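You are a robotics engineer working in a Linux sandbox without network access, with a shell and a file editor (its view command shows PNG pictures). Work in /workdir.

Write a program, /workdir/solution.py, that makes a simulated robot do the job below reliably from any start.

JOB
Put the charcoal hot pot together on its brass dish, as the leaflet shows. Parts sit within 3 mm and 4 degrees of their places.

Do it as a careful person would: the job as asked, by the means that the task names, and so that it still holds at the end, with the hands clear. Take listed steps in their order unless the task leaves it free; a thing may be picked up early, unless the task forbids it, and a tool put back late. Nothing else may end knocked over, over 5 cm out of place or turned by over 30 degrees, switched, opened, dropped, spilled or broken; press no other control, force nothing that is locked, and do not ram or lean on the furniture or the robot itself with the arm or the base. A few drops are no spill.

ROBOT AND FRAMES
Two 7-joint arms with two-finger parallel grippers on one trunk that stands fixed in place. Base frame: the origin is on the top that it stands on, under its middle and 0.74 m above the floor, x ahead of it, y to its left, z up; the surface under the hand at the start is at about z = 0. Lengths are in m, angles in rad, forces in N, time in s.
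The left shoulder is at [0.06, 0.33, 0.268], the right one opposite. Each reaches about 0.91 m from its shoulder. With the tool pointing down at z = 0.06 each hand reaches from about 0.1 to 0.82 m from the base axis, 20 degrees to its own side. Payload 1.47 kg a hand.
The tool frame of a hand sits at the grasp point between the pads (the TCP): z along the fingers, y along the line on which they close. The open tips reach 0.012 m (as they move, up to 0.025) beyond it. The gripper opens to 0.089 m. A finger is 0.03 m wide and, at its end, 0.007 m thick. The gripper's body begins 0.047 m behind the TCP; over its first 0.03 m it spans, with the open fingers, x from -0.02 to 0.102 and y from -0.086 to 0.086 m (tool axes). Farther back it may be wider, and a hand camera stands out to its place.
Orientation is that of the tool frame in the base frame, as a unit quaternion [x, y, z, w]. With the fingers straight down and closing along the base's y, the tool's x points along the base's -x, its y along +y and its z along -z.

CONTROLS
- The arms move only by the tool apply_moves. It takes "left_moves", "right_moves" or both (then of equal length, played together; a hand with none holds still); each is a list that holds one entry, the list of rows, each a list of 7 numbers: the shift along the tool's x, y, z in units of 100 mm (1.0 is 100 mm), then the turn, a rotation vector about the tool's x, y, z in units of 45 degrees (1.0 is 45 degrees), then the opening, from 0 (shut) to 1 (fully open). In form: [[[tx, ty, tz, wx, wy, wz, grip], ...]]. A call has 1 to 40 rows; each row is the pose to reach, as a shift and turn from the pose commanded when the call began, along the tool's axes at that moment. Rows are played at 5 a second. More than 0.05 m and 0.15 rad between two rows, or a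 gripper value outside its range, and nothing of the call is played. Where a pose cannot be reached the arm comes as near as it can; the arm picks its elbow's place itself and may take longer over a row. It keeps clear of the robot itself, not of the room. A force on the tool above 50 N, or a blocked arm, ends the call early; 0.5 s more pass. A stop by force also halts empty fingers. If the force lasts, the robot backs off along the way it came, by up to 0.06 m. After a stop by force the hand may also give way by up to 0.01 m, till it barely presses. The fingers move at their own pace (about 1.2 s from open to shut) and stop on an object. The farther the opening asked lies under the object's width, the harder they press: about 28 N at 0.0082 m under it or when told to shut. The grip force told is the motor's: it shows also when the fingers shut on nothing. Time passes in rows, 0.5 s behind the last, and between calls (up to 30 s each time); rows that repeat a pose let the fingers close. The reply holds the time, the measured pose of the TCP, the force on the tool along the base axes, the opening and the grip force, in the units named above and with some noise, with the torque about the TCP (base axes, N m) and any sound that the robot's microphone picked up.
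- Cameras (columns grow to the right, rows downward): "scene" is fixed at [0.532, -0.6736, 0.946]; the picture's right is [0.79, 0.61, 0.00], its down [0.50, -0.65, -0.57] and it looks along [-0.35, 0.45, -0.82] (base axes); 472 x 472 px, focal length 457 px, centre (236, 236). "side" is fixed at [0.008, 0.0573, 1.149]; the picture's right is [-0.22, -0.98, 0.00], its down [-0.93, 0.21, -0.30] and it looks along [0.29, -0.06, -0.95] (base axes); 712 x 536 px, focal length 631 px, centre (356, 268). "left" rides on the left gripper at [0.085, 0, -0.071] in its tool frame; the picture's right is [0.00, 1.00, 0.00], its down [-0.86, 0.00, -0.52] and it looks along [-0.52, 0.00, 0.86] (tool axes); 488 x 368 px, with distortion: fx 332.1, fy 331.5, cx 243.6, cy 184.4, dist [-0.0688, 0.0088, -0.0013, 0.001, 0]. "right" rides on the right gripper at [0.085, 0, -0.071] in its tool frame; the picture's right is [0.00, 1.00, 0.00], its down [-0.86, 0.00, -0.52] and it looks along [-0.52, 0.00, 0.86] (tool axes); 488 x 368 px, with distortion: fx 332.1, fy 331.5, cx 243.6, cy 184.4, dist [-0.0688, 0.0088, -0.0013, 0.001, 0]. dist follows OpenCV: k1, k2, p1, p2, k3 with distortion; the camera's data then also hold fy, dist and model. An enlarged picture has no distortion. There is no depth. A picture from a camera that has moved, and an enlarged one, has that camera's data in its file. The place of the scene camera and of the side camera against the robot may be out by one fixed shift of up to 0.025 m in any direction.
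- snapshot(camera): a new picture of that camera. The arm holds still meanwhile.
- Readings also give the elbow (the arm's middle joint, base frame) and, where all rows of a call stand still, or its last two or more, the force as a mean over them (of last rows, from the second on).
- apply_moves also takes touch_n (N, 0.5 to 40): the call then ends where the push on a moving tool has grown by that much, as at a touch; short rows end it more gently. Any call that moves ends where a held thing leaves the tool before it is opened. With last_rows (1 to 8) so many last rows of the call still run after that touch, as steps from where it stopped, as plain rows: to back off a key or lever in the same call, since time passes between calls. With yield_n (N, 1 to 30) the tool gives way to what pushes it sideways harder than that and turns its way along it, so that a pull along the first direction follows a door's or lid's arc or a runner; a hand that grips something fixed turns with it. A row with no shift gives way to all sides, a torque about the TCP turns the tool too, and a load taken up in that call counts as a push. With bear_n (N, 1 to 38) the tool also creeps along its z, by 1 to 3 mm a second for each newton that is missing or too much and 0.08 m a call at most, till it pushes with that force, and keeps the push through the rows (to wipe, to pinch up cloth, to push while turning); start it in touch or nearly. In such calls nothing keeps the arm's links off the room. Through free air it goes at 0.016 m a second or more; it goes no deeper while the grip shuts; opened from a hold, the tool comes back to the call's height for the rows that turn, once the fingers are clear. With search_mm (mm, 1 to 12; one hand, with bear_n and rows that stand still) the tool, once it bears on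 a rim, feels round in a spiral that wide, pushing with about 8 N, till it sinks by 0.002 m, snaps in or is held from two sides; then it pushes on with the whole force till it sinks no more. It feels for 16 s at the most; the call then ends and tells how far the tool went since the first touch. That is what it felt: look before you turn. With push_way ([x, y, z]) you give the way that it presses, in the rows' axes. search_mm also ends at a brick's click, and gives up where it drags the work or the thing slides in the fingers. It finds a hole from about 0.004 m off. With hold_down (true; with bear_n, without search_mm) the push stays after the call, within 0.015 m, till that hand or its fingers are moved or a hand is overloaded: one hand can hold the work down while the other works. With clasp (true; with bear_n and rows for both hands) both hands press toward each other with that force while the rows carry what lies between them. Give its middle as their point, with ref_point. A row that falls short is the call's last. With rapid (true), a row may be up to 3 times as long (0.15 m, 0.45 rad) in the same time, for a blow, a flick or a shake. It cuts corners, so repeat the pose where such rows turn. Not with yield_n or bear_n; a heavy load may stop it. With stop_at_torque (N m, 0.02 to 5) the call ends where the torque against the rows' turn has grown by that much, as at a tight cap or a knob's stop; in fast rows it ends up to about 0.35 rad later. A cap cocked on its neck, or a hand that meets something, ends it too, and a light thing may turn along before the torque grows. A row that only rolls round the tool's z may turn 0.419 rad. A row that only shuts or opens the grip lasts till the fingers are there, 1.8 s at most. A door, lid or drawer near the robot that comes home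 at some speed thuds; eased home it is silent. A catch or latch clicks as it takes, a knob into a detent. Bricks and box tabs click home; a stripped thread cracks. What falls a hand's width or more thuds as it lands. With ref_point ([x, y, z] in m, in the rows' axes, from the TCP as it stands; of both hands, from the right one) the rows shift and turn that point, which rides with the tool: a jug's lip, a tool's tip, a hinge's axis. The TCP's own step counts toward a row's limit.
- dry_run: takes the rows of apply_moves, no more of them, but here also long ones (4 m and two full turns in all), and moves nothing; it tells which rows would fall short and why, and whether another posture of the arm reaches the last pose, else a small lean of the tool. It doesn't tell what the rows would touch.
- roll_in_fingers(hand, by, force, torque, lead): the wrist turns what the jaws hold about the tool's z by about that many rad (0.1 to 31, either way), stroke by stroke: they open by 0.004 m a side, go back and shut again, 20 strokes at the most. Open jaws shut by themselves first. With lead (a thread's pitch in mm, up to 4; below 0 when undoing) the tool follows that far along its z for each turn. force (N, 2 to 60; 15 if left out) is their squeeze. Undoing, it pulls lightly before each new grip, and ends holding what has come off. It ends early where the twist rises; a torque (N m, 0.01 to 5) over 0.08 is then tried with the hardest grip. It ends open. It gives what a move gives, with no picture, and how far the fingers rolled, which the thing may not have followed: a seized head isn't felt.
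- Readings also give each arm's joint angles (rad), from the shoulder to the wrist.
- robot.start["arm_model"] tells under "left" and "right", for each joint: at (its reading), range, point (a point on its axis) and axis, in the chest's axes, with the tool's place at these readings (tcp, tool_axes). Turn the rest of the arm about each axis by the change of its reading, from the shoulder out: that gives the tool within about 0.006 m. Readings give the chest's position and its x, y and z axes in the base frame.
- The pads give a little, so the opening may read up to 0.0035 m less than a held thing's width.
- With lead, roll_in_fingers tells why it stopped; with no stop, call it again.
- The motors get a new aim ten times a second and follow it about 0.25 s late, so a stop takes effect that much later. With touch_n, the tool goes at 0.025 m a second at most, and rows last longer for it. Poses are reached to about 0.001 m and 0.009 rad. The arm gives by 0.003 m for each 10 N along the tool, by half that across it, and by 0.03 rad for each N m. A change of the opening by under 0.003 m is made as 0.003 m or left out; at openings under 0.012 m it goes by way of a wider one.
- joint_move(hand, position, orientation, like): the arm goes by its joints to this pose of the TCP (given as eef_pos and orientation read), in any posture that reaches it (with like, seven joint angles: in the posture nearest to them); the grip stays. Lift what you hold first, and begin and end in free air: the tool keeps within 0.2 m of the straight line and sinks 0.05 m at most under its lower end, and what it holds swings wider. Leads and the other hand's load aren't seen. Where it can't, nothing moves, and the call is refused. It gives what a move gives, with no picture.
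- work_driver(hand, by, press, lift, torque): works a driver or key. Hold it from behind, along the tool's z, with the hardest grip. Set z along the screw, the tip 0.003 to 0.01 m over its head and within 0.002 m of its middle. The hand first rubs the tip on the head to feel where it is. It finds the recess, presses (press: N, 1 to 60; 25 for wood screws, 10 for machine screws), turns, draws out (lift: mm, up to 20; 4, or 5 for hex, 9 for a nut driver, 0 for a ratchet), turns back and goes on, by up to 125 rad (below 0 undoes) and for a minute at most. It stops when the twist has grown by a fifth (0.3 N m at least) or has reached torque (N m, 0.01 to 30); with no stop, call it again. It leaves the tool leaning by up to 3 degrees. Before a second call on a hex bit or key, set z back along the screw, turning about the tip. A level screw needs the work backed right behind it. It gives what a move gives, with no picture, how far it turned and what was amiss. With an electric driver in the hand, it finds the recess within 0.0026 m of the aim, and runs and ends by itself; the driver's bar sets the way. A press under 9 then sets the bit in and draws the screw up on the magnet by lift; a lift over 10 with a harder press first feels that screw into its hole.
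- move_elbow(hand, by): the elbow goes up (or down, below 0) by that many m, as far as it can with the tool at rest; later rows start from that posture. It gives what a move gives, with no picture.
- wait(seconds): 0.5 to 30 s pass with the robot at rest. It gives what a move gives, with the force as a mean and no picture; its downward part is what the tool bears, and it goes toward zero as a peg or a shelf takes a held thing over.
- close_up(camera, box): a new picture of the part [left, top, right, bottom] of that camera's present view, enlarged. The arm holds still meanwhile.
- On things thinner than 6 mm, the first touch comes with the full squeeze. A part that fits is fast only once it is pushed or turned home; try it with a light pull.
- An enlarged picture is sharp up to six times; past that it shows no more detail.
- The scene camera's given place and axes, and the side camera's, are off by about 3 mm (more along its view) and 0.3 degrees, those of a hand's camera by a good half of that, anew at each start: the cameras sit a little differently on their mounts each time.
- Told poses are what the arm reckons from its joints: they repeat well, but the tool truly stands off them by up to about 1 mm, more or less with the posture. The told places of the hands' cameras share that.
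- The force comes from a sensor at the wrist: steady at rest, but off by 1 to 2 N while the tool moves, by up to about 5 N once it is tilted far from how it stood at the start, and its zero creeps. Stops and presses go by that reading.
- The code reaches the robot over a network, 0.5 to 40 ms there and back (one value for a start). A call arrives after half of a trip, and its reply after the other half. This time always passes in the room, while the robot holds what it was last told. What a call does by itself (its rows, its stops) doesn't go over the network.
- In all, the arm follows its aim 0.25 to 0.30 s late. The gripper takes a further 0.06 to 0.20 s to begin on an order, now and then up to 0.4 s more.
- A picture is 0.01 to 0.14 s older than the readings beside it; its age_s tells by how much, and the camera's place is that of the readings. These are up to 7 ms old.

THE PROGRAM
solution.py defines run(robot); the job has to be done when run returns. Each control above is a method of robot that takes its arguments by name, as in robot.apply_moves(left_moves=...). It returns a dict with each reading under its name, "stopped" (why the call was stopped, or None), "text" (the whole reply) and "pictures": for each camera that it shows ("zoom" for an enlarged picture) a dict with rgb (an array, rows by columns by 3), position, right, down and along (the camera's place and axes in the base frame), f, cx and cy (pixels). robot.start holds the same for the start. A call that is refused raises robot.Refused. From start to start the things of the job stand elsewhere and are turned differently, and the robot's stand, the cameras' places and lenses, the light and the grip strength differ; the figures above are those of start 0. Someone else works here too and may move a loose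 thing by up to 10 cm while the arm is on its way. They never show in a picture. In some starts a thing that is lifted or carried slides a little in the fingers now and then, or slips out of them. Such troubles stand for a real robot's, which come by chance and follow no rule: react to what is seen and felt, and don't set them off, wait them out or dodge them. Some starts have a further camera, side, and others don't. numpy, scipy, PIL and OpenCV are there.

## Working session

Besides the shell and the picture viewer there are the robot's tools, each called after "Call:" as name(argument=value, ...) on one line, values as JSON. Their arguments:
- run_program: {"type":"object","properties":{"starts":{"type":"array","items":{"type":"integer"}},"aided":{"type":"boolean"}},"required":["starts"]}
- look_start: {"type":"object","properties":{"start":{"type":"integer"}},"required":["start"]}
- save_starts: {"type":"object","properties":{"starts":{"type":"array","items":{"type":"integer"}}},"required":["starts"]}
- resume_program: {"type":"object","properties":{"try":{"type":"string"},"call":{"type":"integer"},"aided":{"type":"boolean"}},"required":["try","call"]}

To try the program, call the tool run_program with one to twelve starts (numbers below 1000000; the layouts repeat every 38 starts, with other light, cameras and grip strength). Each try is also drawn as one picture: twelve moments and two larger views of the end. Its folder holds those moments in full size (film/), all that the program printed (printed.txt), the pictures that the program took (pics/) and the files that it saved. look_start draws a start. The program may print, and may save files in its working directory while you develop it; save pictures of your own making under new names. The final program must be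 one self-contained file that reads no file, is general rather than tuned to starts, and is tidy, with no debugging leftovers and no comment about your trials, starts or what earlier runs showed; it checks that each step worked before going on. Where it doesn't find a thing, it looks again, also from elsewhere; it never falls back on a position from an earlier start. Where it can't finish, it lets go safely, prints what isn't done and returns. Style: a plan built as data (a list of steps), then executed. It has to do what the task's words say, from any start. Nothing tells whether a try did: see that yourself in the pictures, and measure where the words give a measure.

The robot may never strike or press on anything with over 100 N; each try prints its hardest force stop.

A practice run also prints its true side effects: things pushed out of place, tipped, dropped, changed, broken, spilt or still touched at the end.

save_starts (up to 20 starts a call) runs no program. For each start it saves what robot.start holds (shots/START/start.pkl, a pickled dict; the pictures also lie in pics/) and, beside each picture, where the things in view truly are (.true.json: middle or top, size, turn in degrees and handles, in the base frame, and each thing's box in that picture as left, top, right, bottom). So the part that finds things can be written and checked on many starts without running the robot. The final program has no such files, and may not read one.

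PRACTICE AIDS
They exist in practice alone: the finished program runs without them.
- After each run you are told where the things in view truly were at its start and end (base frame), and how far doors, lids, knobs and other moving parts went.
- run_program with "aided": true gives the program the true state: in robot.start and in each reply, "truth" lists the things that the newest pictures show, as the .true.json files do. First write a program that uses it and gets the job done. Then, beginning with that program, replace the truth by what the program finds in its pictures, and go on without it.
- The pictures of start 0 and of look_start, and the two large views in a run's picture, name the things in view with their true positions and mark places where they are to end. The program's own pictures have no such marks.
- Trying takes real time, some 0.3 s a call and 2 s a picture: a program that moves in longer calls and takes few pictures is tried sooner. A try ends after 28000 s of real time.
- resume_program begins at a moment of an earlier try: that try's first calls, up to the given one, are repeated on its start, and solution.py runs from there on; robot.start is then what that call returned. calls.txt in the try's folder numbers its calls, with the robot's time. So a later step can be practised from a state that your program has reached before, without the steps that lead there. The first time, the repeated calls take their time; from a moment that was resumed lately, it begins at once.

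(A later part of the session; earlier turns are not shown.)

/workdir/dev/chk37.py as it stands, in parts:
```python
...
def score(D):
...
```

Call:
run_program(starts=[252,253,254,255,256,257,258,259,260,261,262,263])

```text
start 252: the program ran to its end; ended at 762 s after 429 calls; force stops 0; side effects: none; picture: runs/050_start252/film.png
truly, at the start (base frame, m): brass dish middle [0.4, -0.072, 0.01], turned -110.0 degrees; ash pan middle [0.174, 0.095, 0.018], turned -20.0 degrees; brass fire stand middle [0.266, 0.334, 0.041], turned -3.0 degrees; iron grate middle [0.25, -0.258, 0.025], turned -167.0 degrees; charcoal briquette middle [0.349, 0.142, 0.03], turned -88.0 degrees; copper hot pot middle [0.488, 0.338, 0.07], turned -95.0 degrees; broth divider middle [0.167, -0.447, 0.028], turned 86.0 degrees; copper ring lid middle [0.491, -0.501, 0.03], turned 66.0 degrees; chimney pipe middle [0.449, 0.15, 0.036], turned -88.0 degrees; damper cap middle [0.357, -0.248, 0.027], turned -43.0 degrees; white board middle [0.36, 0.262, 0.005], turned -88.0 degrees; hot pot leaflet middle [0.638, -0.07, 0.133], turned -90.0 degrees; cream board middle [0.363, -0.402, 0.005], turned -89.0 degrees
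truly, at the end (base frame, m): brass dish middle [0.4, -0.072, 0.01], turned -110.0 degrees; ash pan middle [0.4, -0.071, 0.018], turned 42.0 degrees; brass fire stand middle [0.4, -0.072, 0.036], turned -64.0 degrees; iron grate middle [0.4, -0.072, 0.06], turned -153.0 degrees; charcoal briquette middle [0.4, -0.072, 0.071], turned -64.0 degrees; copper hot pot middle [0.401, -0.072, 0.117], turned -64.0 degrees; broth divider middle [0.399, -0.089, 0.094], turned 176.0 degrees; copper ring lid middle [0.401, -0.071, 0.141], turned 116.0 degrees; chimney pipe middle [0.401, -0.072, 0.191], turned -122.0 degrees; damper cap middle [0.4, -0.072, 0.227], turned -14.0 degrees; white board middle [0.36, 0.262, 0.005], turned -88.0 degrees; cream board middle [0.363, -0.402, 0.005], turned -89.0 degrees; bamboo tray middle [0.528, 0.6, 0.011], turned -90.0 degrees
fit the ash pan: the left hand was stopped in row 4 (left hand): the held thing left the tool; the commanded pose is now the measured one
The hot pot is put together.

start 253: the program ran to its end; ended at 777 s after 417 calls; force stops 0; side effects: none; picture: runs/050_start253/film.png
truly, at the start (base frame, m): brass dish middle [0.41, -0.153, 0.01], turned 159.0 degrees; ash pan middle [0.243, 0.017, 0.023], turned 101.0 degrees; brass fire stand middle [0.141, 0.159, 0.036], turned -2.0 degrees; iron grate middle [0.197, -0.383, 0.025], turned -65.0 degrees; charcoal briquette middle [0.326, 0.029, 0.03], turned -92.0 degrees; copper hot pot middle [0.46, 0.263, 0.07], turned 162.0 degrees; broth divider middle [0.204, -0.549, 0.029], turned -59.0 degrees; copper ring lid middle [0.527, -0.53, 0.03], turned -166.0 degrees; chimney pipe middle [0.426, 0.03, 0.036], turned -92.0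 degrees; damper cap middle [0.47, -0.334, 0.027], turned -159.0 degrees; white board middle [0.345, 0.148, 0.005], turned -92.0 degrees; cream board middle [0.356, -0.481, 0.005], turned -90.0 degrees; hot pot leaflet middle [0.64, -0.187, 0.133], turned -88.0 degrees
truly, at the end (base frame, m): brass dish middle [0.41, -0.153, 0.01], turned 159.0 degrees; ash pan middle [0.41, -0.153, 0.018], turned 71.0 degrees; brass fire stand middle [0.41, -0.153, 0.036], turned 89.0 degrees; charcoal briquette middle [0.41, -0.153, 0.071], turned -91.0 degrees; copper hot pot middle [0.41, -0.153, 0.117], turned 89.0 degrees; broth divider middle [0.418, -0.169, 0.094], turned -152.0 degrees; copper ring lid middle [0.41, -0.153, 0.141], turned -91.0 degrees; chimney pipe middle [0.41, -0.153, 0.191], turned -95.0 degrees; damper cap middle [0.41, -0.153, 0.227], turned -130.0 degrees; cream board middle [0.356, -0.481, 0.005], turned -90.0 degrees; white board middle [0.345, 0.148, 0.005], turned -92.0 degrees; bamboo tray middle [0.528, 0.5, 0.011], turned -90.0 degrees
The hot pot is put together.

start 254: the program ran to its end; ended at 717 s after 408 calls; force stops 0; side effects: none; picture: runs/050_start254/film.png
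truly, at the start (base frame, m): brass dish middle [0.357, -0.123, 0.01], turned -83.0 degrees; ash pan middle [0.188, 0.009, 0.02], turned 45.0 degrees; brass fire stand middle [0.209, 0.229, 0.041], turned 90.0 degrees; iron grate middle [0.24, -0.332, 0.025], turned -117.0 degrees; charcoal briquette middle [0.374, 0.058, 0.03], turned 2.0 degrees; copper hot pot middle [0.479, 0.239, 0.07], turned 49.0 degrees; broth divider middle [0.201, -0.554, 0.029], turned -76.0 degrees; copper ring lid middle [0.503, -0.511, 0.032], turned 169.0 degrees; chimney pipe middle [0.45, 0.044, 0.036], turned -89.0 degrees; damper cap middle [0.443, -0.319, 0.027], turned -96.0 degrees; white board middle [0.363, 0.158, 0.005], turned -89.0 degrees; cream board middle [0.349, -0.47, 0.005], turned -89.0 degrees; hot pot leaflet middle [0.638, -0.17, 0.133], turned -90.0 degrees
truly, at the end (base frame, m): brass dish middle [0.357, -0.123, 0.01], turned -83.0 degrees; ash pan middle [0.357, -0.123, 0.018], turned 46.0 degrees; brass fire stand middle [0.357, -0.124, 0.036], turned 1.0 degrees; iron grate middle [0.357, -0.123, 0.06], turned -89.0 degrees; charcoal briquette middle [0.356, -0.124, 0.071], turned -59.0 degrees; copper hot pot middle [0.357, -0.123, 0.117], turned 1.0 degrees; broth divider middle [0.357, -0.104, 0.094], turned 1.0 degrees; copper ring lid middle [0.357, -0.123, 0.141], turned 1.0 degrees; chimney pipe middle [0.358, -0.122, 0.191], turned -117.0 degrees; damper cap middle [0.357, -0.123, 0.227], turned -64.0 degrees; cream board middle [0.349, -0.47, 0.005], turned -89.0 degrees; white board middle [0.363, 0.158, 0.005], turned -89.0 degrees; bamboo tray middle [0.528, 0.5, 0.011], turned -90.0 degrees
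The hot pot is put together.

start 255: the program ran to its end; ended at 872 s after 495 calls; force stops 0; side effects: none; picture: runs/050_start255/film.png
truly, at the start (base frame, m): brass dish middle [0.389, -0.066, 0.01], turned 123.0 degrees; ash pan middle [0.176, 0.107, 0.019], turned 153.0 degrees; brass fire stand middle [0.191, 0.296, 0.041], turned -167.0 degrees; iron grate middle [0.19, -0.253, 0.024], turned 74.0 degrees; charcoal briquette middle [0.396, 0.138, 0.03], turned 81.0 degrees; copper hot pot middle [0.483, 0.345, 0.07], turned 93.0 degrees; broth divider middle [0.212, -0.463, 0.031], turned -118.0 degrees; copper ring lid middle [0.463, -0.428, 0.032], turned 172.0 degrees; chimney pipe middle [0.476, 0.159, 0.036], turned -8.0 degrees; damper cap middle [0.313, -0.283, 0.027], turned 16.0 degrees; hot pot leaflet middle [0.652, -0.064, 0.133], turned -90.0 degrees; white board middle [0.342, 0.261, 0.005], turned -83.0 degrees; cream board middle [0.354, -0.377, 0.005], turned -91.0 degrees
truly, at the end (base frame, m): brass dish middle [0.389, -0.066, 0.01], turned 123.0 degrees; ash pan middle [0.389, -0.067, 0.018], turned -143.0 degrees; brass fire stand middle [0.389, -0.067, 0.036], turned -166.0 degrees; iron grate middle [0.388, -0.067, 0.06], turned 104.0 degrees; charcoal briquette middle [0.389, -0.067, 0.071], turned 14.0 degrees; copper hot pot middle [0.389, -0.067, 0.117], turned 14.0 degrees; broth divider middle [0.402, -0.055, 0.094], turned -46.0 degrees; copper ring lid middle [0.39, -0.067, 0.141], turned 14.0 degrees; chimney pipe middle [0.389, -0.067, 0.191], turned -25.0 degrees; damper cap middle [0.389, -0.067, 0.227], turned 103.0 degrees; white board middle [0.342, 0.261, 0.005], turned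 -83.0 degrees; cream board middle [0.354, -0.377, 0.005], turned -91.0 degrees; bamboo tray middle [0.528, 0.6, 0.011], turned -90.0 degrees
fit the ash pan: the left hand was stopped in row 6 (left hand): the held thing left the tool; the commanded pose is now the measured one
fit the damper cap: the right hand was stopped in row 8 (right hand): the held thing left the tool; the commanded pose is now the measured one
The hot pot is put together.

start 256: the program ran to its end; ended at 717 s after 403 calls; force stops 0; side effects: none; picture: runs/050_start256/film.png
truly, at the start (base frame, m): brass dish middle [0.357, -0.089, 0.01], turned -63.0 degrees; ash pan middle [0.172, 0.108, 0.018], turned 48.0 degrees; brass fire stand middle [0.211, 0.297, 0.041], turned -14.0 degrees; iron grate middle [0.218, -0.296, 0.025], turned 17.0 degrees; charcoal briquette middle [0.318, 0.134, 0.03], turned -23.0 degrees; copper hot pot middle [0.492, 0.341, 0.07], turned 71.0 degrees; broth divider middle [0.195, -0.529, 0.028], turned 148.0 degrees; copper ring lid middle [0.463, -0.508, 0.032], turned -57.0 degrees; chimney pipe middle [0.414, 0.076, 0.033], turned -145.0 degrees; damper cap middle [0.396, -0.267, 0.027], turned -147.0 degrees; white board middle [0.364, 0.249, 0.005], turned -90.0 degrees; hot pot leaflet middle [0.641, -0.051, 0.133], turned -91.0 degrees; cream board middle [0.344, -0.405, 0.005], turned -98.0 degrees
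truly, at the end (base frame, m): brass dish middle [0.357, -0.089, 0.01], turned -63.0 degrees; ash pan middle [0.357, -0.089, 0.018], turned 78.0 degrees; brass fire stand middle [0.357, -0.089, 0.036], turned -136.0 degrees; iron grate middle [0.357, -0.09, 0.06], turned 44.0 degrees; charcoal briquette middle [0.357, -0.089, 0.071], turned -16.0 degrees; copper hot pot middle [0.358, -0.089, 0.117], turned 44.0 degrees; broth divider middle [0.369, -0.102, 0.094], turned -136.0 degrees; copper ring lid middle [0.357, -0.089, 0.141], turned -137.0 degrees; chimney pipe middle [0.357, -0.089, 0.191], turned 77.0 degrees; damper cap middle [0.358, -0.088, 0.227], turned -138.0 degrees; white board middle [0.364, 0.249, 0.005], turned -90.0 degrees; cream board middle [0.344, -0.405, 0.005], turned -98.0 degrees; bamboo tray middle [0.528, 0.6, 0.011], turned -90.0 degrees
The hot pot is put together.

start 257: the program ran to its end; ended at 859 s after 472 calls; force stops 0; side effects: none; picture: runs/050_start257/film.png
truly, at the start (base frame, m): brass dish middle [0.389, -0.156, 0.01], turned -176.0 degrees; ash pan middle [0.204, 0.038, 0.023], turned -41.0 degrees; brass fire stand middle [0.167, 0.17, 0.037], turned -13.0 degrees; iron grate middle [0.228, -0.373, 0.025], turned -104.0 degrees; charcoal briquette middle [0.346, -0.022, 0.027], turned -140.0 degrees; copper hot pot middle [0.472, 0.213, 0.07], turned -160.0 degrees; broth divider middle [0.198, -0.592, 0.029], turned -48.0 degrees; copper ring lid middle [0.531, -0.49, 0.031], turned 3.0 degrees; chimney pipe middle [0.436, -0.023, 0.033], turned -159.0 degrees; damper cap middle [0.48, -0.342, 0.027], turned -40.0 degrees; cream board middle [0.363, -0.48, 0.005], turned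 -90.0 degrees; hot pot leaflet middle [0.65, -0.162, 0.133], turned -91.0 degrees; white board middle [0.359, 0.149, 0.005], turned -89.0 degrees
truly, at the end (base frame, m): brass dish middle [0.389, -0.156, 0.01], turned -176.0 degrees; ash pan middle [0.39, -0.157, 0.018], turned -41.0 degrees; brass fire stand middle [0.389, -0.155, 0.036], turned -73.0 degrees; iron grate middle [0.388, -0.156, 0.06], turned -102.0 degrees; charcoal briquette middle [0.389, -0.156, 0.071], turned 107.0 degrees; copper hot pot middle [0.388, -0.155, 0.117], turned -72.0 degrees; broth divider middle [0.385, -0.173, 0.094], turned 168.0 degrees; copper ring lid middle [0.389, -0.156, 0.141], turned 108.0 degrees; chimney pipe middle [0.388, -0.155, 0.191], turned -21.0 degrees; damper cap middle [0.388, -0.156, 0.227], turned -18.0 degrees; cream board middle [0.363, -0.48, 0.005], turned -90.0 degrees; white board middle [0.359, 0.149, 0.005], turned -89.0 degrees; bamboo tray middle [0.528, 0.5, 0.011], turned -90.0 degrees
fit the iron grate: the right hand was stopped in row 8 (right hand): the held thing left the tool; the commanded pose is now the measured one
The hot pot is put together.

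start 258: the program ran to its end; ended at 707 s after 399 calls; force stops 0; side effects: none; picture: runs/050_start258/film.png
truly, at the start (base frame, m): brass dish middle [0.315, 0.14, 0.01], turned -20.0 degrees; ash pan middle [0.208, 0.391, 0.023], turned -48.0 degrees; brass fire stand middle [0.209, 0.52, 0.041], turned 109.0 degrees; iron grate middle [0.215, -0.048, 0.025], turned 10.0 degrees; charcoal briquette middle [0.37, 0.314, 0.03], turned -5.0 degrees; copper hot pot middle [0.45, 0.539, 0.07], turned -66.0 degrees; broth divider middle [0.259, -0.378, 0.026], turned 160.0 degrees; copper ring lid middle [0.489, -0.283, 0.029], turned -114.0 degrees; chimney pipe middle [0.467, 0.35, 0.036], turned -107.0 degrees; damper cap middle [0.332, -0.032, 0.027], turned 5.0 degrees; hot pot leaflet middle [0.643, 0.155, 0.133], turned -91.0 degrees; white board middle [0.359, 0.439, 0.005], turned -92.0 degrees; cream board middle [0.342, -0.177, 0.005], turned -83.0 degrees; bamboo tray middle [0.528, 0.8, 0.011], turned -90.0 degrees
truly, at the end (base frame, m): brass dish middle [0.315, 0.14, 0.01], turned -20.0 degrees; ash pan middle [0.316, 0.14, 0.018], turned -78.0 degrees; brass fire stand middle [0.316, 0.14, 0.036], turned 20.0 degrees; iron grate middle [0.315, 0.139, 0.06], turned -10.0 degrees; charcoal briquette middle [0.316, 0.139, 0.071], turned -40.0 degrees; copper hot pot middle [0.316, 0.14, 0.117], turned -160.0 degrees; broth divider middle [0.333, 0.137, 0.094], turned -100.0 degrees; copper ring lid middle [0.316, 0.139, 0.141], turned 20.0 degrees; chimney pipe middle [0.316, 0.14, 0.191], turned -146.0 degrees; damper cap middle [0.316, 0.14, 0.227], turned 25.0 degrees; cream board middle [0.342, -0.177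, 0.005], turned -83.0 degrees; white board middle [0.359, 0.439, 0.005], turned -92.0 degrees; bamboo tray middle [0.528, 0.8, 0.011], turned -90.0 degrees
The hot pot is put together.

start 259: the program ran to its end; ended at 742 s after 417 calls; force stops 0; side effects: none; picture: runs/050_start259/film.png
truly, at the start (base frame, m): brass dish middle [0.351, 0.039, 0.01], turned 178.0 degrees; ash pan middle [0.237, 0.279, 0.023], turned -84.0 degrees; brass fire stand middle [0.189, 0.41, 0.041], turned -110.0 degrees; iron grate middle [0.209, -0.153, 0.025], turned 81.0 degrees; charcoal briquette middle [0.368, 0.256, 0.03], turned -150.0 degrees; copper hot pot middle [0.407, 0.431, 0.07], turned -154.0 degrees; broth divider middle [0.239, -0.357, 0.033], turned 1.0 degrees; copper ring lid middle [0.463, -0.351, 0.032], turned -25.0 degrees; chimney pipe middle [0.46, 0.24, 0.036], turned 48.0 degrees; damper cap middle [0.337, -0.189, 0.027], turned 5.0 degrees; hot pot leaflet middle [0.63, 0.063, 0.133], turned -88.0 degrees; white board middle [0.316, 0.346, 0.005], turned -78.0 degrees; cream board middle [0.348, -0.272, 0.005], turned -90.0 degrees
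truly, at the end (base frame, m): brass dish middle [0.351, 0.039, 0.01], turned 178.0 degrees; ash pan middle [0.352, 0.039, 0.018], turned -114.0 degrees; brass fire stand middle [0.352, 0.039, 0.036], turned 161.0 degrees; iron grate middle [0.352, 0.039, 0.06], turned 71.0 degrees; charcoal briquette middle [0.352, 0.039, 0.071], turned 160.0 degrees; copper hot pot middle [0.353, 0.04, 0.117], turned 160.0 degrees; broth divider middle [0.341, 0.053, 0.094], turned 40.0 degrees; copper ring lid middle [0.353, 0.039, 0.141], turned 161.0 degrees; chimney pipe middle [0.352, 0.04, 0.191], turned 28.0 degrees; damper cap middle [0.353, 0.039, 0.227], turned 17.0 degrees; cream board middle [0.348, -0.272, 0.005], turned -90.0 degrees; white board middle [0.316, 0.346, 0.005], turned -78.0 degrees; bamboo tray middle [0.528, 0.7, 0.011], turned -90.0 degrees
The hot pot is put together.

start 260: the program ran to its end; ended at 753 s after 455 calls; force stops 0; side effects: none; picture: runs/050_start260/film.png
truly, at the start (base frame, m): brass dish middle [0.339, 0.037, 0.01], turned 175.0 degrees; ash pan middle [0.212, 0.206, 0.023], turned 20.0 degrees; brass fire stand middle [0.185, 0.427, 0.039], turned -145.0 degrees; iron grate middle [0.203, -0.17, 0.025], turned 51.0 degrees; charcoal briquette middle [0.34, 0.225, 0.03], turned -92.0 degrees; copper hot pot middle [0.457, 0.443, 0.07], turned 154.0 degrees; broth divider middle [0.286, -0.409, 0.031], turned -65.0 degrees; copper ring lid middle [0.49, -0.35, 0.032], turned -175.0 degrees; chimney pipe middle [0.419, 0.207, 0.036], turned 173.0 degrees; damper cap middle [0.32, -0.151, 0.027], turned 86.0 degrees; hot pot leaflet middle [0.638, 0.03, 0.133], turned -90.0 degrees; white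 board middle [0.358, 0.345, 0.005], turned -92.0 degrees; cream board middle [0.357, -0.283, 0.005], turned -91.0 degrees; bamboo tray middle [0.528, 0.7, 0.011], turned -90.0 degrees
truly, at the end (base frame, m): brass dish middle [0.339, 0.037, 0.01], turned 175.0 degrees; ash pan middle [0.339, 0.037, 0.018], turned 20.0 degrees; brass fire stand middle [0.339, 0.037, 0.036], turned -144.0 degrees; iron grate middle [0.339, 0.037, 0.06], turned 67.0 degrees; charcoal briquette middle [0.339, 0.037, 0.071], turned -143.0 degrees; copper hot pot middle [0.339, 0.037, 0.117], turned 37.0 degrees; broth divider middle [0.321, 0.035, 0.094], turned 97.0 degrees; copper ring lid middle [0.339, 0.037, 0.141], turned 37.0 degrees; chimney pipe middle [0.339, 0.037, 0.191], turned 149.0 degrees; damper cap middle [0.339, 0.037, 0.227], turned 120.0 degrees; cream board middle [0.357, -0.283, 0.005], turned -91.0 degrees; white board middle [0.358, 0.345, 0.005], turned -92.0 degrees; bamboo tray middle [0.528, 0.7, 0.011], turned -90.0 degrees
The hot pot is put together.

start 261: the program ran to its end; ended at 1001 s after 547 calls; force stops 0; side effects: none; picture: runs/050_start261/film.png
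truly, at the start (base frame, m): brass dish middle [0.416, 0.033, 0.01], turned -74.0 degrees; ash pan middle [0.212, 0.206, 0.023], turned -29.0 degrees; brass fire stand middle [0.23, 0.445, 0.041], turned 5.0 degrees; iron grate middle [0.155, -0.214, 0.021], turned 108.0 degrees; charcoal briquette middle [0.342, 0.252, 0.03], turned -155.0 degrees; copper hot pot middle [0.503, 0.43, 0.07], turned 89.0 degrees; broth divider middle [0.233, -0.381, 0.031], turned -96.0 degrees; copper ring lid middle [0.419, -0.406, 0.032], turned -175.0 degrees; chimney pipe middle [0.46, 0.257, 0.036], turned -123.0 degrees; damper cap middle [0.411, -0.137, 0.024], turned -76.0 degrees; hot pot leaflet middle [0.639, 0.045, 0.133], turned -91.0 degrees; white board middle [0.361, 0.339, 0.005], turned -90.0 degrees; bamboo tray middle [0.528, 0.7, 0.011], turned -90.0 degrees; cream board middle [0.353, -0.309, 0.005], turned -87.0 degrees
truly, at the end (base frame, m): brass dish middle [0.416, 0.033, 0.01], turned -74.0 degrees; ash pan middle [0.416, 0.033, 0.018], turned -29.0 degrees; brass fire stand middle [0.416, 0.033, 0.036], turned -54.0 degrees; iron grate middle [0.416, 0.033, 0.06], turned 36.0 degrees; charcoal briquette middle [0.417, 0.033, 0.071], turned -176.0 degrees; copper hot pot middle [0.417, 0.033, 0.117], turned 127.0 degrees; broth divider middle [0.4, 0.04, 0.094], turned 67.0 degrees; copper ring lid middle [0.417, 0.033, 0.141], turned -53.0 degrees; chimney pipe middle [0.417, 0.033, 0.191], turned -145.0 degrees; damper cap middle [0.416, 0.034, 0.227], turned -17.0 degrees; cream board middle [0.353, -0.309, 0.005], turned -87.0 degrees; white board middle [0.361, 0.339, 0.005], turned -90.0 degrees; bamboo tray middle [0.528, 0.7, 0.011],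 turned -90.0 degrees
fit the iron grate: the right hand was stopped in row 10 (right hand): the held thing left the tool; the commanded pose is now the measured one
fit the broth divider: the broth divider has moved
fit the ring lid: the right hand was stopped in row 12 (right hand): the held thing left the tool; the commanded pose is now the measured one
The hot pot is put together.

start 262: the program ran to its end; ended at 931 s after 493 calls; force stops 0; side effects: none; picture: runs/050_start262/film.png
truly, at the start (base frame, m): brass dish middle [0.399, -0.182, 0.01], turned -81.0 degrees; ash pan middle [0.2, 0.125, 0.023], turned 142.0 degrees; brass fire stand middle [0.23, 0.255, 0.041], turned 60.0 degrees; iron grate middle [0.175, -0.391, 0.021], turned -180.0 degrees; charcoal briquette middle [0.363, 0.022, 0.03], turned -82.0 degrees; copper hot pot middle [0.493, 0.205, 0.07], turned -86.0 degrees; broth divider middle [0.169, -0.545, 0.031], turned -38.0 degrees; copper ring lid middle [0.475, -0.551, 0.032], turned 83.0 degrees; chimney pipe middle [0.444, -0.074, 0.026], turned 6.0 degrees; damper cap middle [0.417, -0.332, 0.027], turned 73.0 degrees; white board middle [0.341, 0.154, 0.005], turned -95.0 degrees; cream board middle [0.352, -0.484, 0.005], turned -95.0 degrees; hot pot leaflet middle [0.638, -0.17, 0.133], turned -90.0 degrees
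truly, at the end (base frame, m): brass dish middle [0.399, -0.182, 0.01], turned -81.0 degrees; ash pan middle [0.399, -0.183, 0.018], turned 143.0 degrees; brass fire stand middle [0.398, -0.182, 0.036], turned 54.0 degrees; iron grate middle [0.398, -0.182, 0.06], turned -156.0 degrees; charcoal briquette middle [0.399, -0.183, 0.071], turned -66.0 degrees; copper hot pot middle [0.398, -0.183, 0.117], turned -126.0 degrees; broth divider middle [0.398, -0.201, 0.094], turned 174.0 degrees; copper ring lid middle [0.399, -0.183, 0.141], turned -126.0 degrees; chimney pipe middle [0.398, -0.182, 0.191], turned -145.0 degrees; damper cap middle [0.398, -0.183, 0.227], turned 128.0 degrees; white board middle [0.341, 0.154, 0.005], turned -95.0 degrees; cream board middle [0.352, -0.484, 0.005], turned -95.0 degrees; bamboo tray middle [0.528, 0.5, 0.011], turned -90.0 degrees
fit the fire stand: the fire stand has moved
The hot pot is put together.

start 263: the program ran to its end; ended at 774 s after 440 calls; force stops 0; side effects: none; picture: runs/050_start263/film.png
truly, at the start (base frame, m): brass dish middle [0.328, -0.19, 0.01], turned 51.0 degrees; ash pan middle [0.233, -0.012, 0.023], turned 163.0 degrees; brass fire stand middle [0.231, 0.184, 0.041], turned -45.0 degrees; iron grate middle [0.19, -0.425, 0.025], turned 61.0 degrees; charcoal briquette middle [0.369, 0.015, 0.03], turned 131.0 degrees; copper hot pot middle [0.427, 0.218, 0.07], turned -103.0 degrees; broth divider middle [0.149, -0.598, 0.029], turned -119.0 degrees; copper ring lid middle [0.418, -0.584, 0.032], turned 109.0 degrees; chimney pipe middle [0.473, 0.01, 0.036], turned -170.0 degrees; damper cap middle [0.413, -0.369, 0.027], turned 65.0 degrees; cream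 board middle [0.322, -0.496, 0.005], turned -85.0 degrees; hot pot leaflet middle [0.652, -0.148, 0.133], turned -90.0 degrees; white board middle [0.349, 0.141, 0.005], turned -87.0 degrees
truly, at the end (base frame, m): brass dish middle [0.328, -0.19, 0.01], turned 51.0 degrees; ash pan middle [0.328, -0.189, 0.018], turned 132.0 degrees; brass fire stand middle [0.328, -0.19, 0.036], turned -75.0 degrees; iron grate middle [0.328, -0.19, 0.06], turned 106.0 degrees; charcoal briquette middle [0.327, -0.189, 0.071], turned 106.0 degrees; copper hot pot middle [0.328, -0.189, 0.117], turned -74.0 degrees; broth divider middle [0.315, -0.176, 0.094], turned 45.0 degrees; copper ring lid middle [0.328, -0.189, 0.141], turned 105.0 degrees; chimney pipe middle [0.328, -0.189, 0.191], turned 176.0 degrees; damper cap middle [0.328, -0.19, 0.227], turned 111.0 degrees; white board middle [0.349, 0.141, 0.005], turned -87.0 degrees; cream board middle [0.322, -0.496, 0.005], turned -85.0 degrees; bamboo tray middle [0.528, 0.5, 0.011], turned -90.0 degrees
fit the ash pan: the ash pan has moved
The hot pot is put together.
```

Call:
run_program(starts=[264,265])

```text
start 264: the program ran to its end; ended at 717 s after 415 calls; force stops 0; side effects: none; picture: runs/051_start264/film.png
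truly, at the start (base frame, m): brass dish middle [0.397, 0.002, 0.01], turned -78.0 degrees; ash pan middle [0.257, 0.173, 0.022], turned 23.0 degrees; brass fire stand middle [0.186, 0.413, 0.039], turned 43.0 degrees; iron grate middle [0.157, -0.182, 0.021], turned 167.0 degrees; charcoal briquette middle [0.344, 0.257, 0.03], turned -79.0 degrees; copper hot pot middle [0.509, 0.355, 0.07], turned 1.0 degrees; broth divider middle [0.245, -0.363, 0.033], turned -96.0 degrees; copper ring lid middle [0.525, -0.373, 0.031], turned -56.0 degrees; chimney pipe middle [0.481, 0.183, 0.036], turned 32.0 degrees; damper cap middle [0.385, -0.176, 0.027], turned 114.0 degrees; white board middle [0.363, 0.34, 0.005], turned -90.0 degrees; hot pot leaflet middle [0.636, 0.036, 0.133], turned -90.0 degrees; cream board middle [0.353, -0.317, 0.005], turned -86.0 degrees
truly, at the end (base frame, m): brass dish middle [0.397, 0.002, 0.01], turned -78.0 degrees; ash pan middle [0.397, 0.002, 0.018], turned 57.0 degrees; brass fire stand middle [0.397, 0.003, 0.036], turned -18.0 degrees; iron grate middle [0.397, 0.002, 0.06], turned 162.0 degrees; charcoal briquette middle [0.397, 0.002, 0.071], turned -78.0 degrees; copper hot pot middle [0.397, 0.001, 0.117], turned 162.0 degrees; broth divider middle [0.41, -0.012, 0.094], turned -139.0 degrees; copper ring lid middle [0.397, 0.001, 0.141], turned -18.0 degrees; chimney pipe middle [0.397, 0.002, 0.191], turned 14.0 degrees; damper cap middle [0.397, 0.003, 0.227], turned 122.0 degrees; white board middle [0.363, 0.34, 0.005], turned -90.0 degrees; cream board middle [0.353, -0.317, 0.005], turned -86.0 degrees; bamboo tray middle [0.528, 0.7, 0.011], turned -90.0 degrees
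The hot pot is put together.

start 265: the program ran to its end; ended at 770 s after 443 calls; force stops 0; side effects: none; picture: runs/051_start265/film.png
truly, at the start (base frame, m): brass dish middle [0.365, 0.046, 0.01], turned 53.0 degrees; ash pan middle [0.209, 0.24, 0.023], turned 135.0 degrees; brass fire stand middle [0.24, 0.447, 0.041], turned 118.0 degrees; iron grate middle [0.168, -0.212, 0.021], turned -165.0 degrees; charcoal briquette middle [0.337, 0.222, 0.03], turned -90.0 degrees; copper hot pot middle [0.434, 0.396, 0.07], turned 81.0 degrees; broth divider middle [0.262, -0.428, 0.028], turned -131.0 degrees; copper ring lid middle [0.493, -0.405, 0.029], turned -115.0 degrees; chimney pipe middle [0.437, 0.228, 0.036], turned -90.0 degrees; damper cap middle [0.322, -0.195, 0.027], turned 109.0 degrees; hot pot leaflet middle [0.645, 0.037, 0.133], turned -89.0 degrees; white board middle [0.352, 0.342, 0.005], turned -90.0 degrees; cream board middle [0.363, -0.28, 0.005], turned -90.0 degrees
truly, at the end (base frame, m): brass dish middle [0.365, 0.046, 0.01], turned 53.0 degrees; ash pan middle [0.366, 0.046, 0.018], turned 135.0 degrees; brass fire stand middle [0.365, 0.045, 0.036], turned 118.0 degrees; iron grate middle [0.365, 0.045, 0.06], turned -153.0 degrees; charcoal briquette middle [0.365, 0.045, 0.071], turned -122.0 degrees; copper hot pot middle [0.366, 0.045, 0.117], turned 117.0 degrees; copper ring lid middle [0.366, 0.045, 0.141], turned -62.0 degrees; chimney pipe middle [0.366, 0.045, 0.191], turned -121.0 degrees; damper cap middle [0.366, 0.046, 0.227], turned 134.0 degrees; cream board middle [0.363, -0.28, 0.005], turned -90.0 degrees; white board middle [0.352, 0.342, 0.005], turned -90.0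 degrees; bamboo tray middle [0.528, 0.7, 0.011], turned -90.0 degrees
fit the copper pot: the left hand was stopped in row 4 (left hand): the held thing left the tool; the commanded pose is now the measured one
The hot pot is put together.
```

```bash
cd /workdir/dev && cat > chk50.py <<'E'
from chk37 import score
score({
252:[(400,-72),(400,-71),(400,-72,-64),(400,-72,-153),(400,-72,-64),(401,-72,-64),(399,-89,176),(401,-71,116),(401,-72),(400,-72)],
253:[(410,-153),(410,-153),(410,-153,89),None,(410,-153,-91),(410,-153,89),(418,-169,-152),(410,-153,-91),(410,-153),(410,-153)],
254:[(357,-123),(357,-123),(357,-124,1),(357,-123,-89),(356,-124,-59),(357,-123,1),(357,-104,1),(357,-123,1),(358,-122),(357,-123)],
255:[(389,-66),(389,-67),(389,-67,-166),(388,-67,104),(389,-67,14),(389,-67,14),(402,-55,-46),(390,-67,14),(389,-67),(389,-67)],
256:[(357,-89),(357,-89),(357,-89,-136),(357,-90,44),(357,-89,-16),(358,-89,44),(369,-102,-136),(357,-89,-137),(357,-89),(358,-88)],
257:[(389,-156),(390,-157),(389,-155,-73),(388,-156,-102),(389,-156,107),(388,-155,-72),(385,-173,168),(389,-156,108),(388,-155),(388,-156)],
258:[(315,140),(316,140),(316,140,20),(315,139,-10),(316,139,-40),(316,140,-160),(333,137,-100),(316,139,20),(316,140),(316,140)],
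259:[(351,39),(352,39),(352,39,161),(352,39,71),(352,39,160),(353,40,160),(341,53,40),(353,39,161),(352,40),(353,39)],
260:[(339,37),(339,37),(339,37,-144),(339,37,67),(339,37,-143),(339,37,37),(321,35,97),(339,37,37),(339,37),(339,37)],
261:[(416,33),(416,33),(416,33,-54),(416,33,36),(417,33,-176),(417,33,127),(400,40,67),(417,33,-53),(417,33),(416,34)],
262:[(399,-182),(399,-183),(398,-182,54),(398,-182,-156),(399,-183,-66),(398,-183,-126),(398,-201,174),(399,-183,-126),(398,-182),(398,-183)],
263:[(328,-190),(328,-189),(328,-190,-75),(328,-190,106),(327,-189,106),(328,-189,-74),(315,-176,45),(328,-189,105),(328,-189),(328,-190)],
264:[(397,2),(397,2),(397,3,-18),(397,2,162),(397,2,-78),(397,1,162),(410,-12,-139),(397,1,-18),(397,2),(397,3)],
265:[(365,46),(366,46),(365,45,118),(365,45,-153),(365,45,-122),(366,45,117),None,(366,45,-62),(366,45),(366,46)]})
E
python chk50.py; python e14.py 050_start253,410,-153,89,GRATE 051_start265,365,46,118,DIVIDER; cd ..; P=$(ls runs/{037,038,050,051}_start*/printed.txt); echo tries $(echo $P | wc -w); echo slips $(cat $P | grep -c -E "left the tool|slipped") in $(grep -l -E "left the tool|slipped" $P | wc -l) tries; cat $P | sed 's/.*left the tool.*/slip/; s/^fit [^:]*: //' | sort | uniq -c; cmp solution.py dev/final_b.py && cmp solution.py runs/051_start265/solution.py && echo "delivered = tested"; grep -n -E "open\(|np\.load|pickle|truth|imread|imwrite" solution.py
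```

```text
252 from dish axis 1.4 mm, from base 1.4 mm, 1 deg not listed: []
253 from dish axis 0.6 mm, from base 0.6 mm, 1 deg not listed: ['grate']
254 from dish axis 1.4 mm, from base 1.4 mm, 0 deg not listed: []
255 from dish axis 1.7 mm, from base 1.0 mm, 0 deg not listed: []
256 from dish axis 1.4 mm, from base 1.7 mm, 1 deg not listed: []
257 from dish axis 1.4 mm, from base 1.4 mm, 1 deg not listed: []
258 from dish axis 1.4 mm, from base 1.4 mm, 0 deg not listed: []
259 from dish axis 2.2 mm, from base 1.4 mm, 1 deg not listed: []
260 from dish axis 0.3 mm, from base 0.3 mm, 1 deg not listed: []
261 from dish axis 1.0 mm, from base 1.4 mm, 2 deg not listed: []
262 from dish axis 1.4 mm, from base 1.9 mm, 0 deg not listed: []
263 from dish axis 1.4 mm, from base 1.4 mm, 1 deg not listed: []
264 from dish axis 1.0 mm, from base 2.0 mm, 1 deg not listed: []
265 from dish axis 1.4 mm, from base 1.0 mm, 1 deg not listed: ['div']
050_start253 iron grate ['289', '267'] q 0.68 [-0.3 -0.  -0.1] yaw 0.2 tilt 0.3
051_start265 broth divider ['395', '375'] q 0.73 [ 0.8 -1.7 -0.5] yaw -0.2 tilt 0.2
tries 38
slips 14 in 11 tries
     38 The hot pot is put together.
      1 neither hand has a way to take the charcoal briquette as it lies
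     14 slip
      1 the ash pan has moved
      1 the broth divider has moved
      1 the charcoal briquette has moved
      1 the copper pot has moved
      1 the fire stand has moved
      2 the ring lid does not sit in its place
      1 the ring lid has moved
delivered = tested
1133:    def in_the_open(self, arm, pose):
1145:        start, end = self.in_the_open(arm, arm.pose), self.in_the_open(arm, goal)
```

View /workdir/runs/051_start265/film.png

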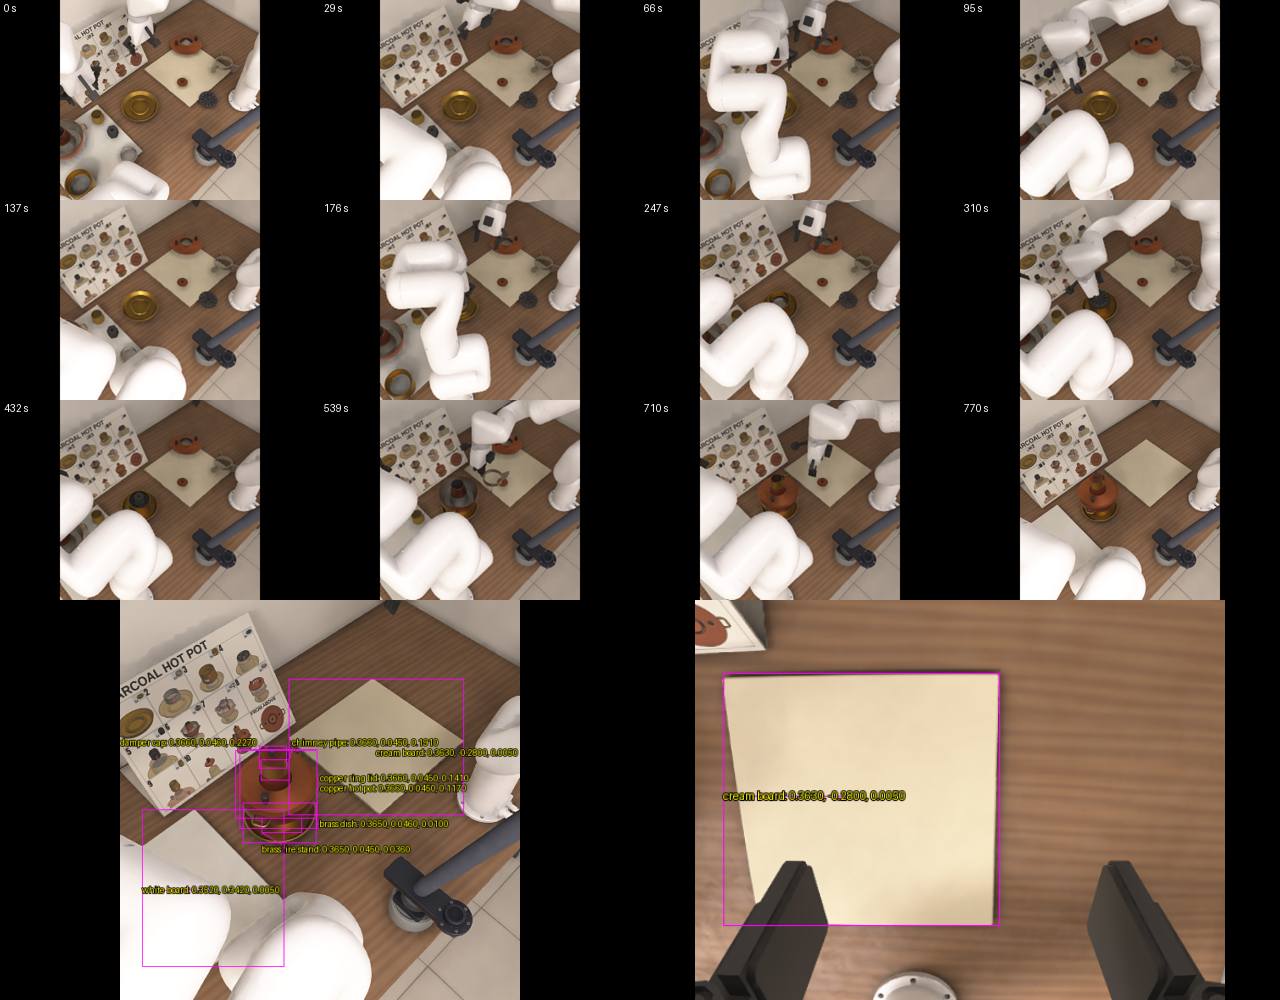

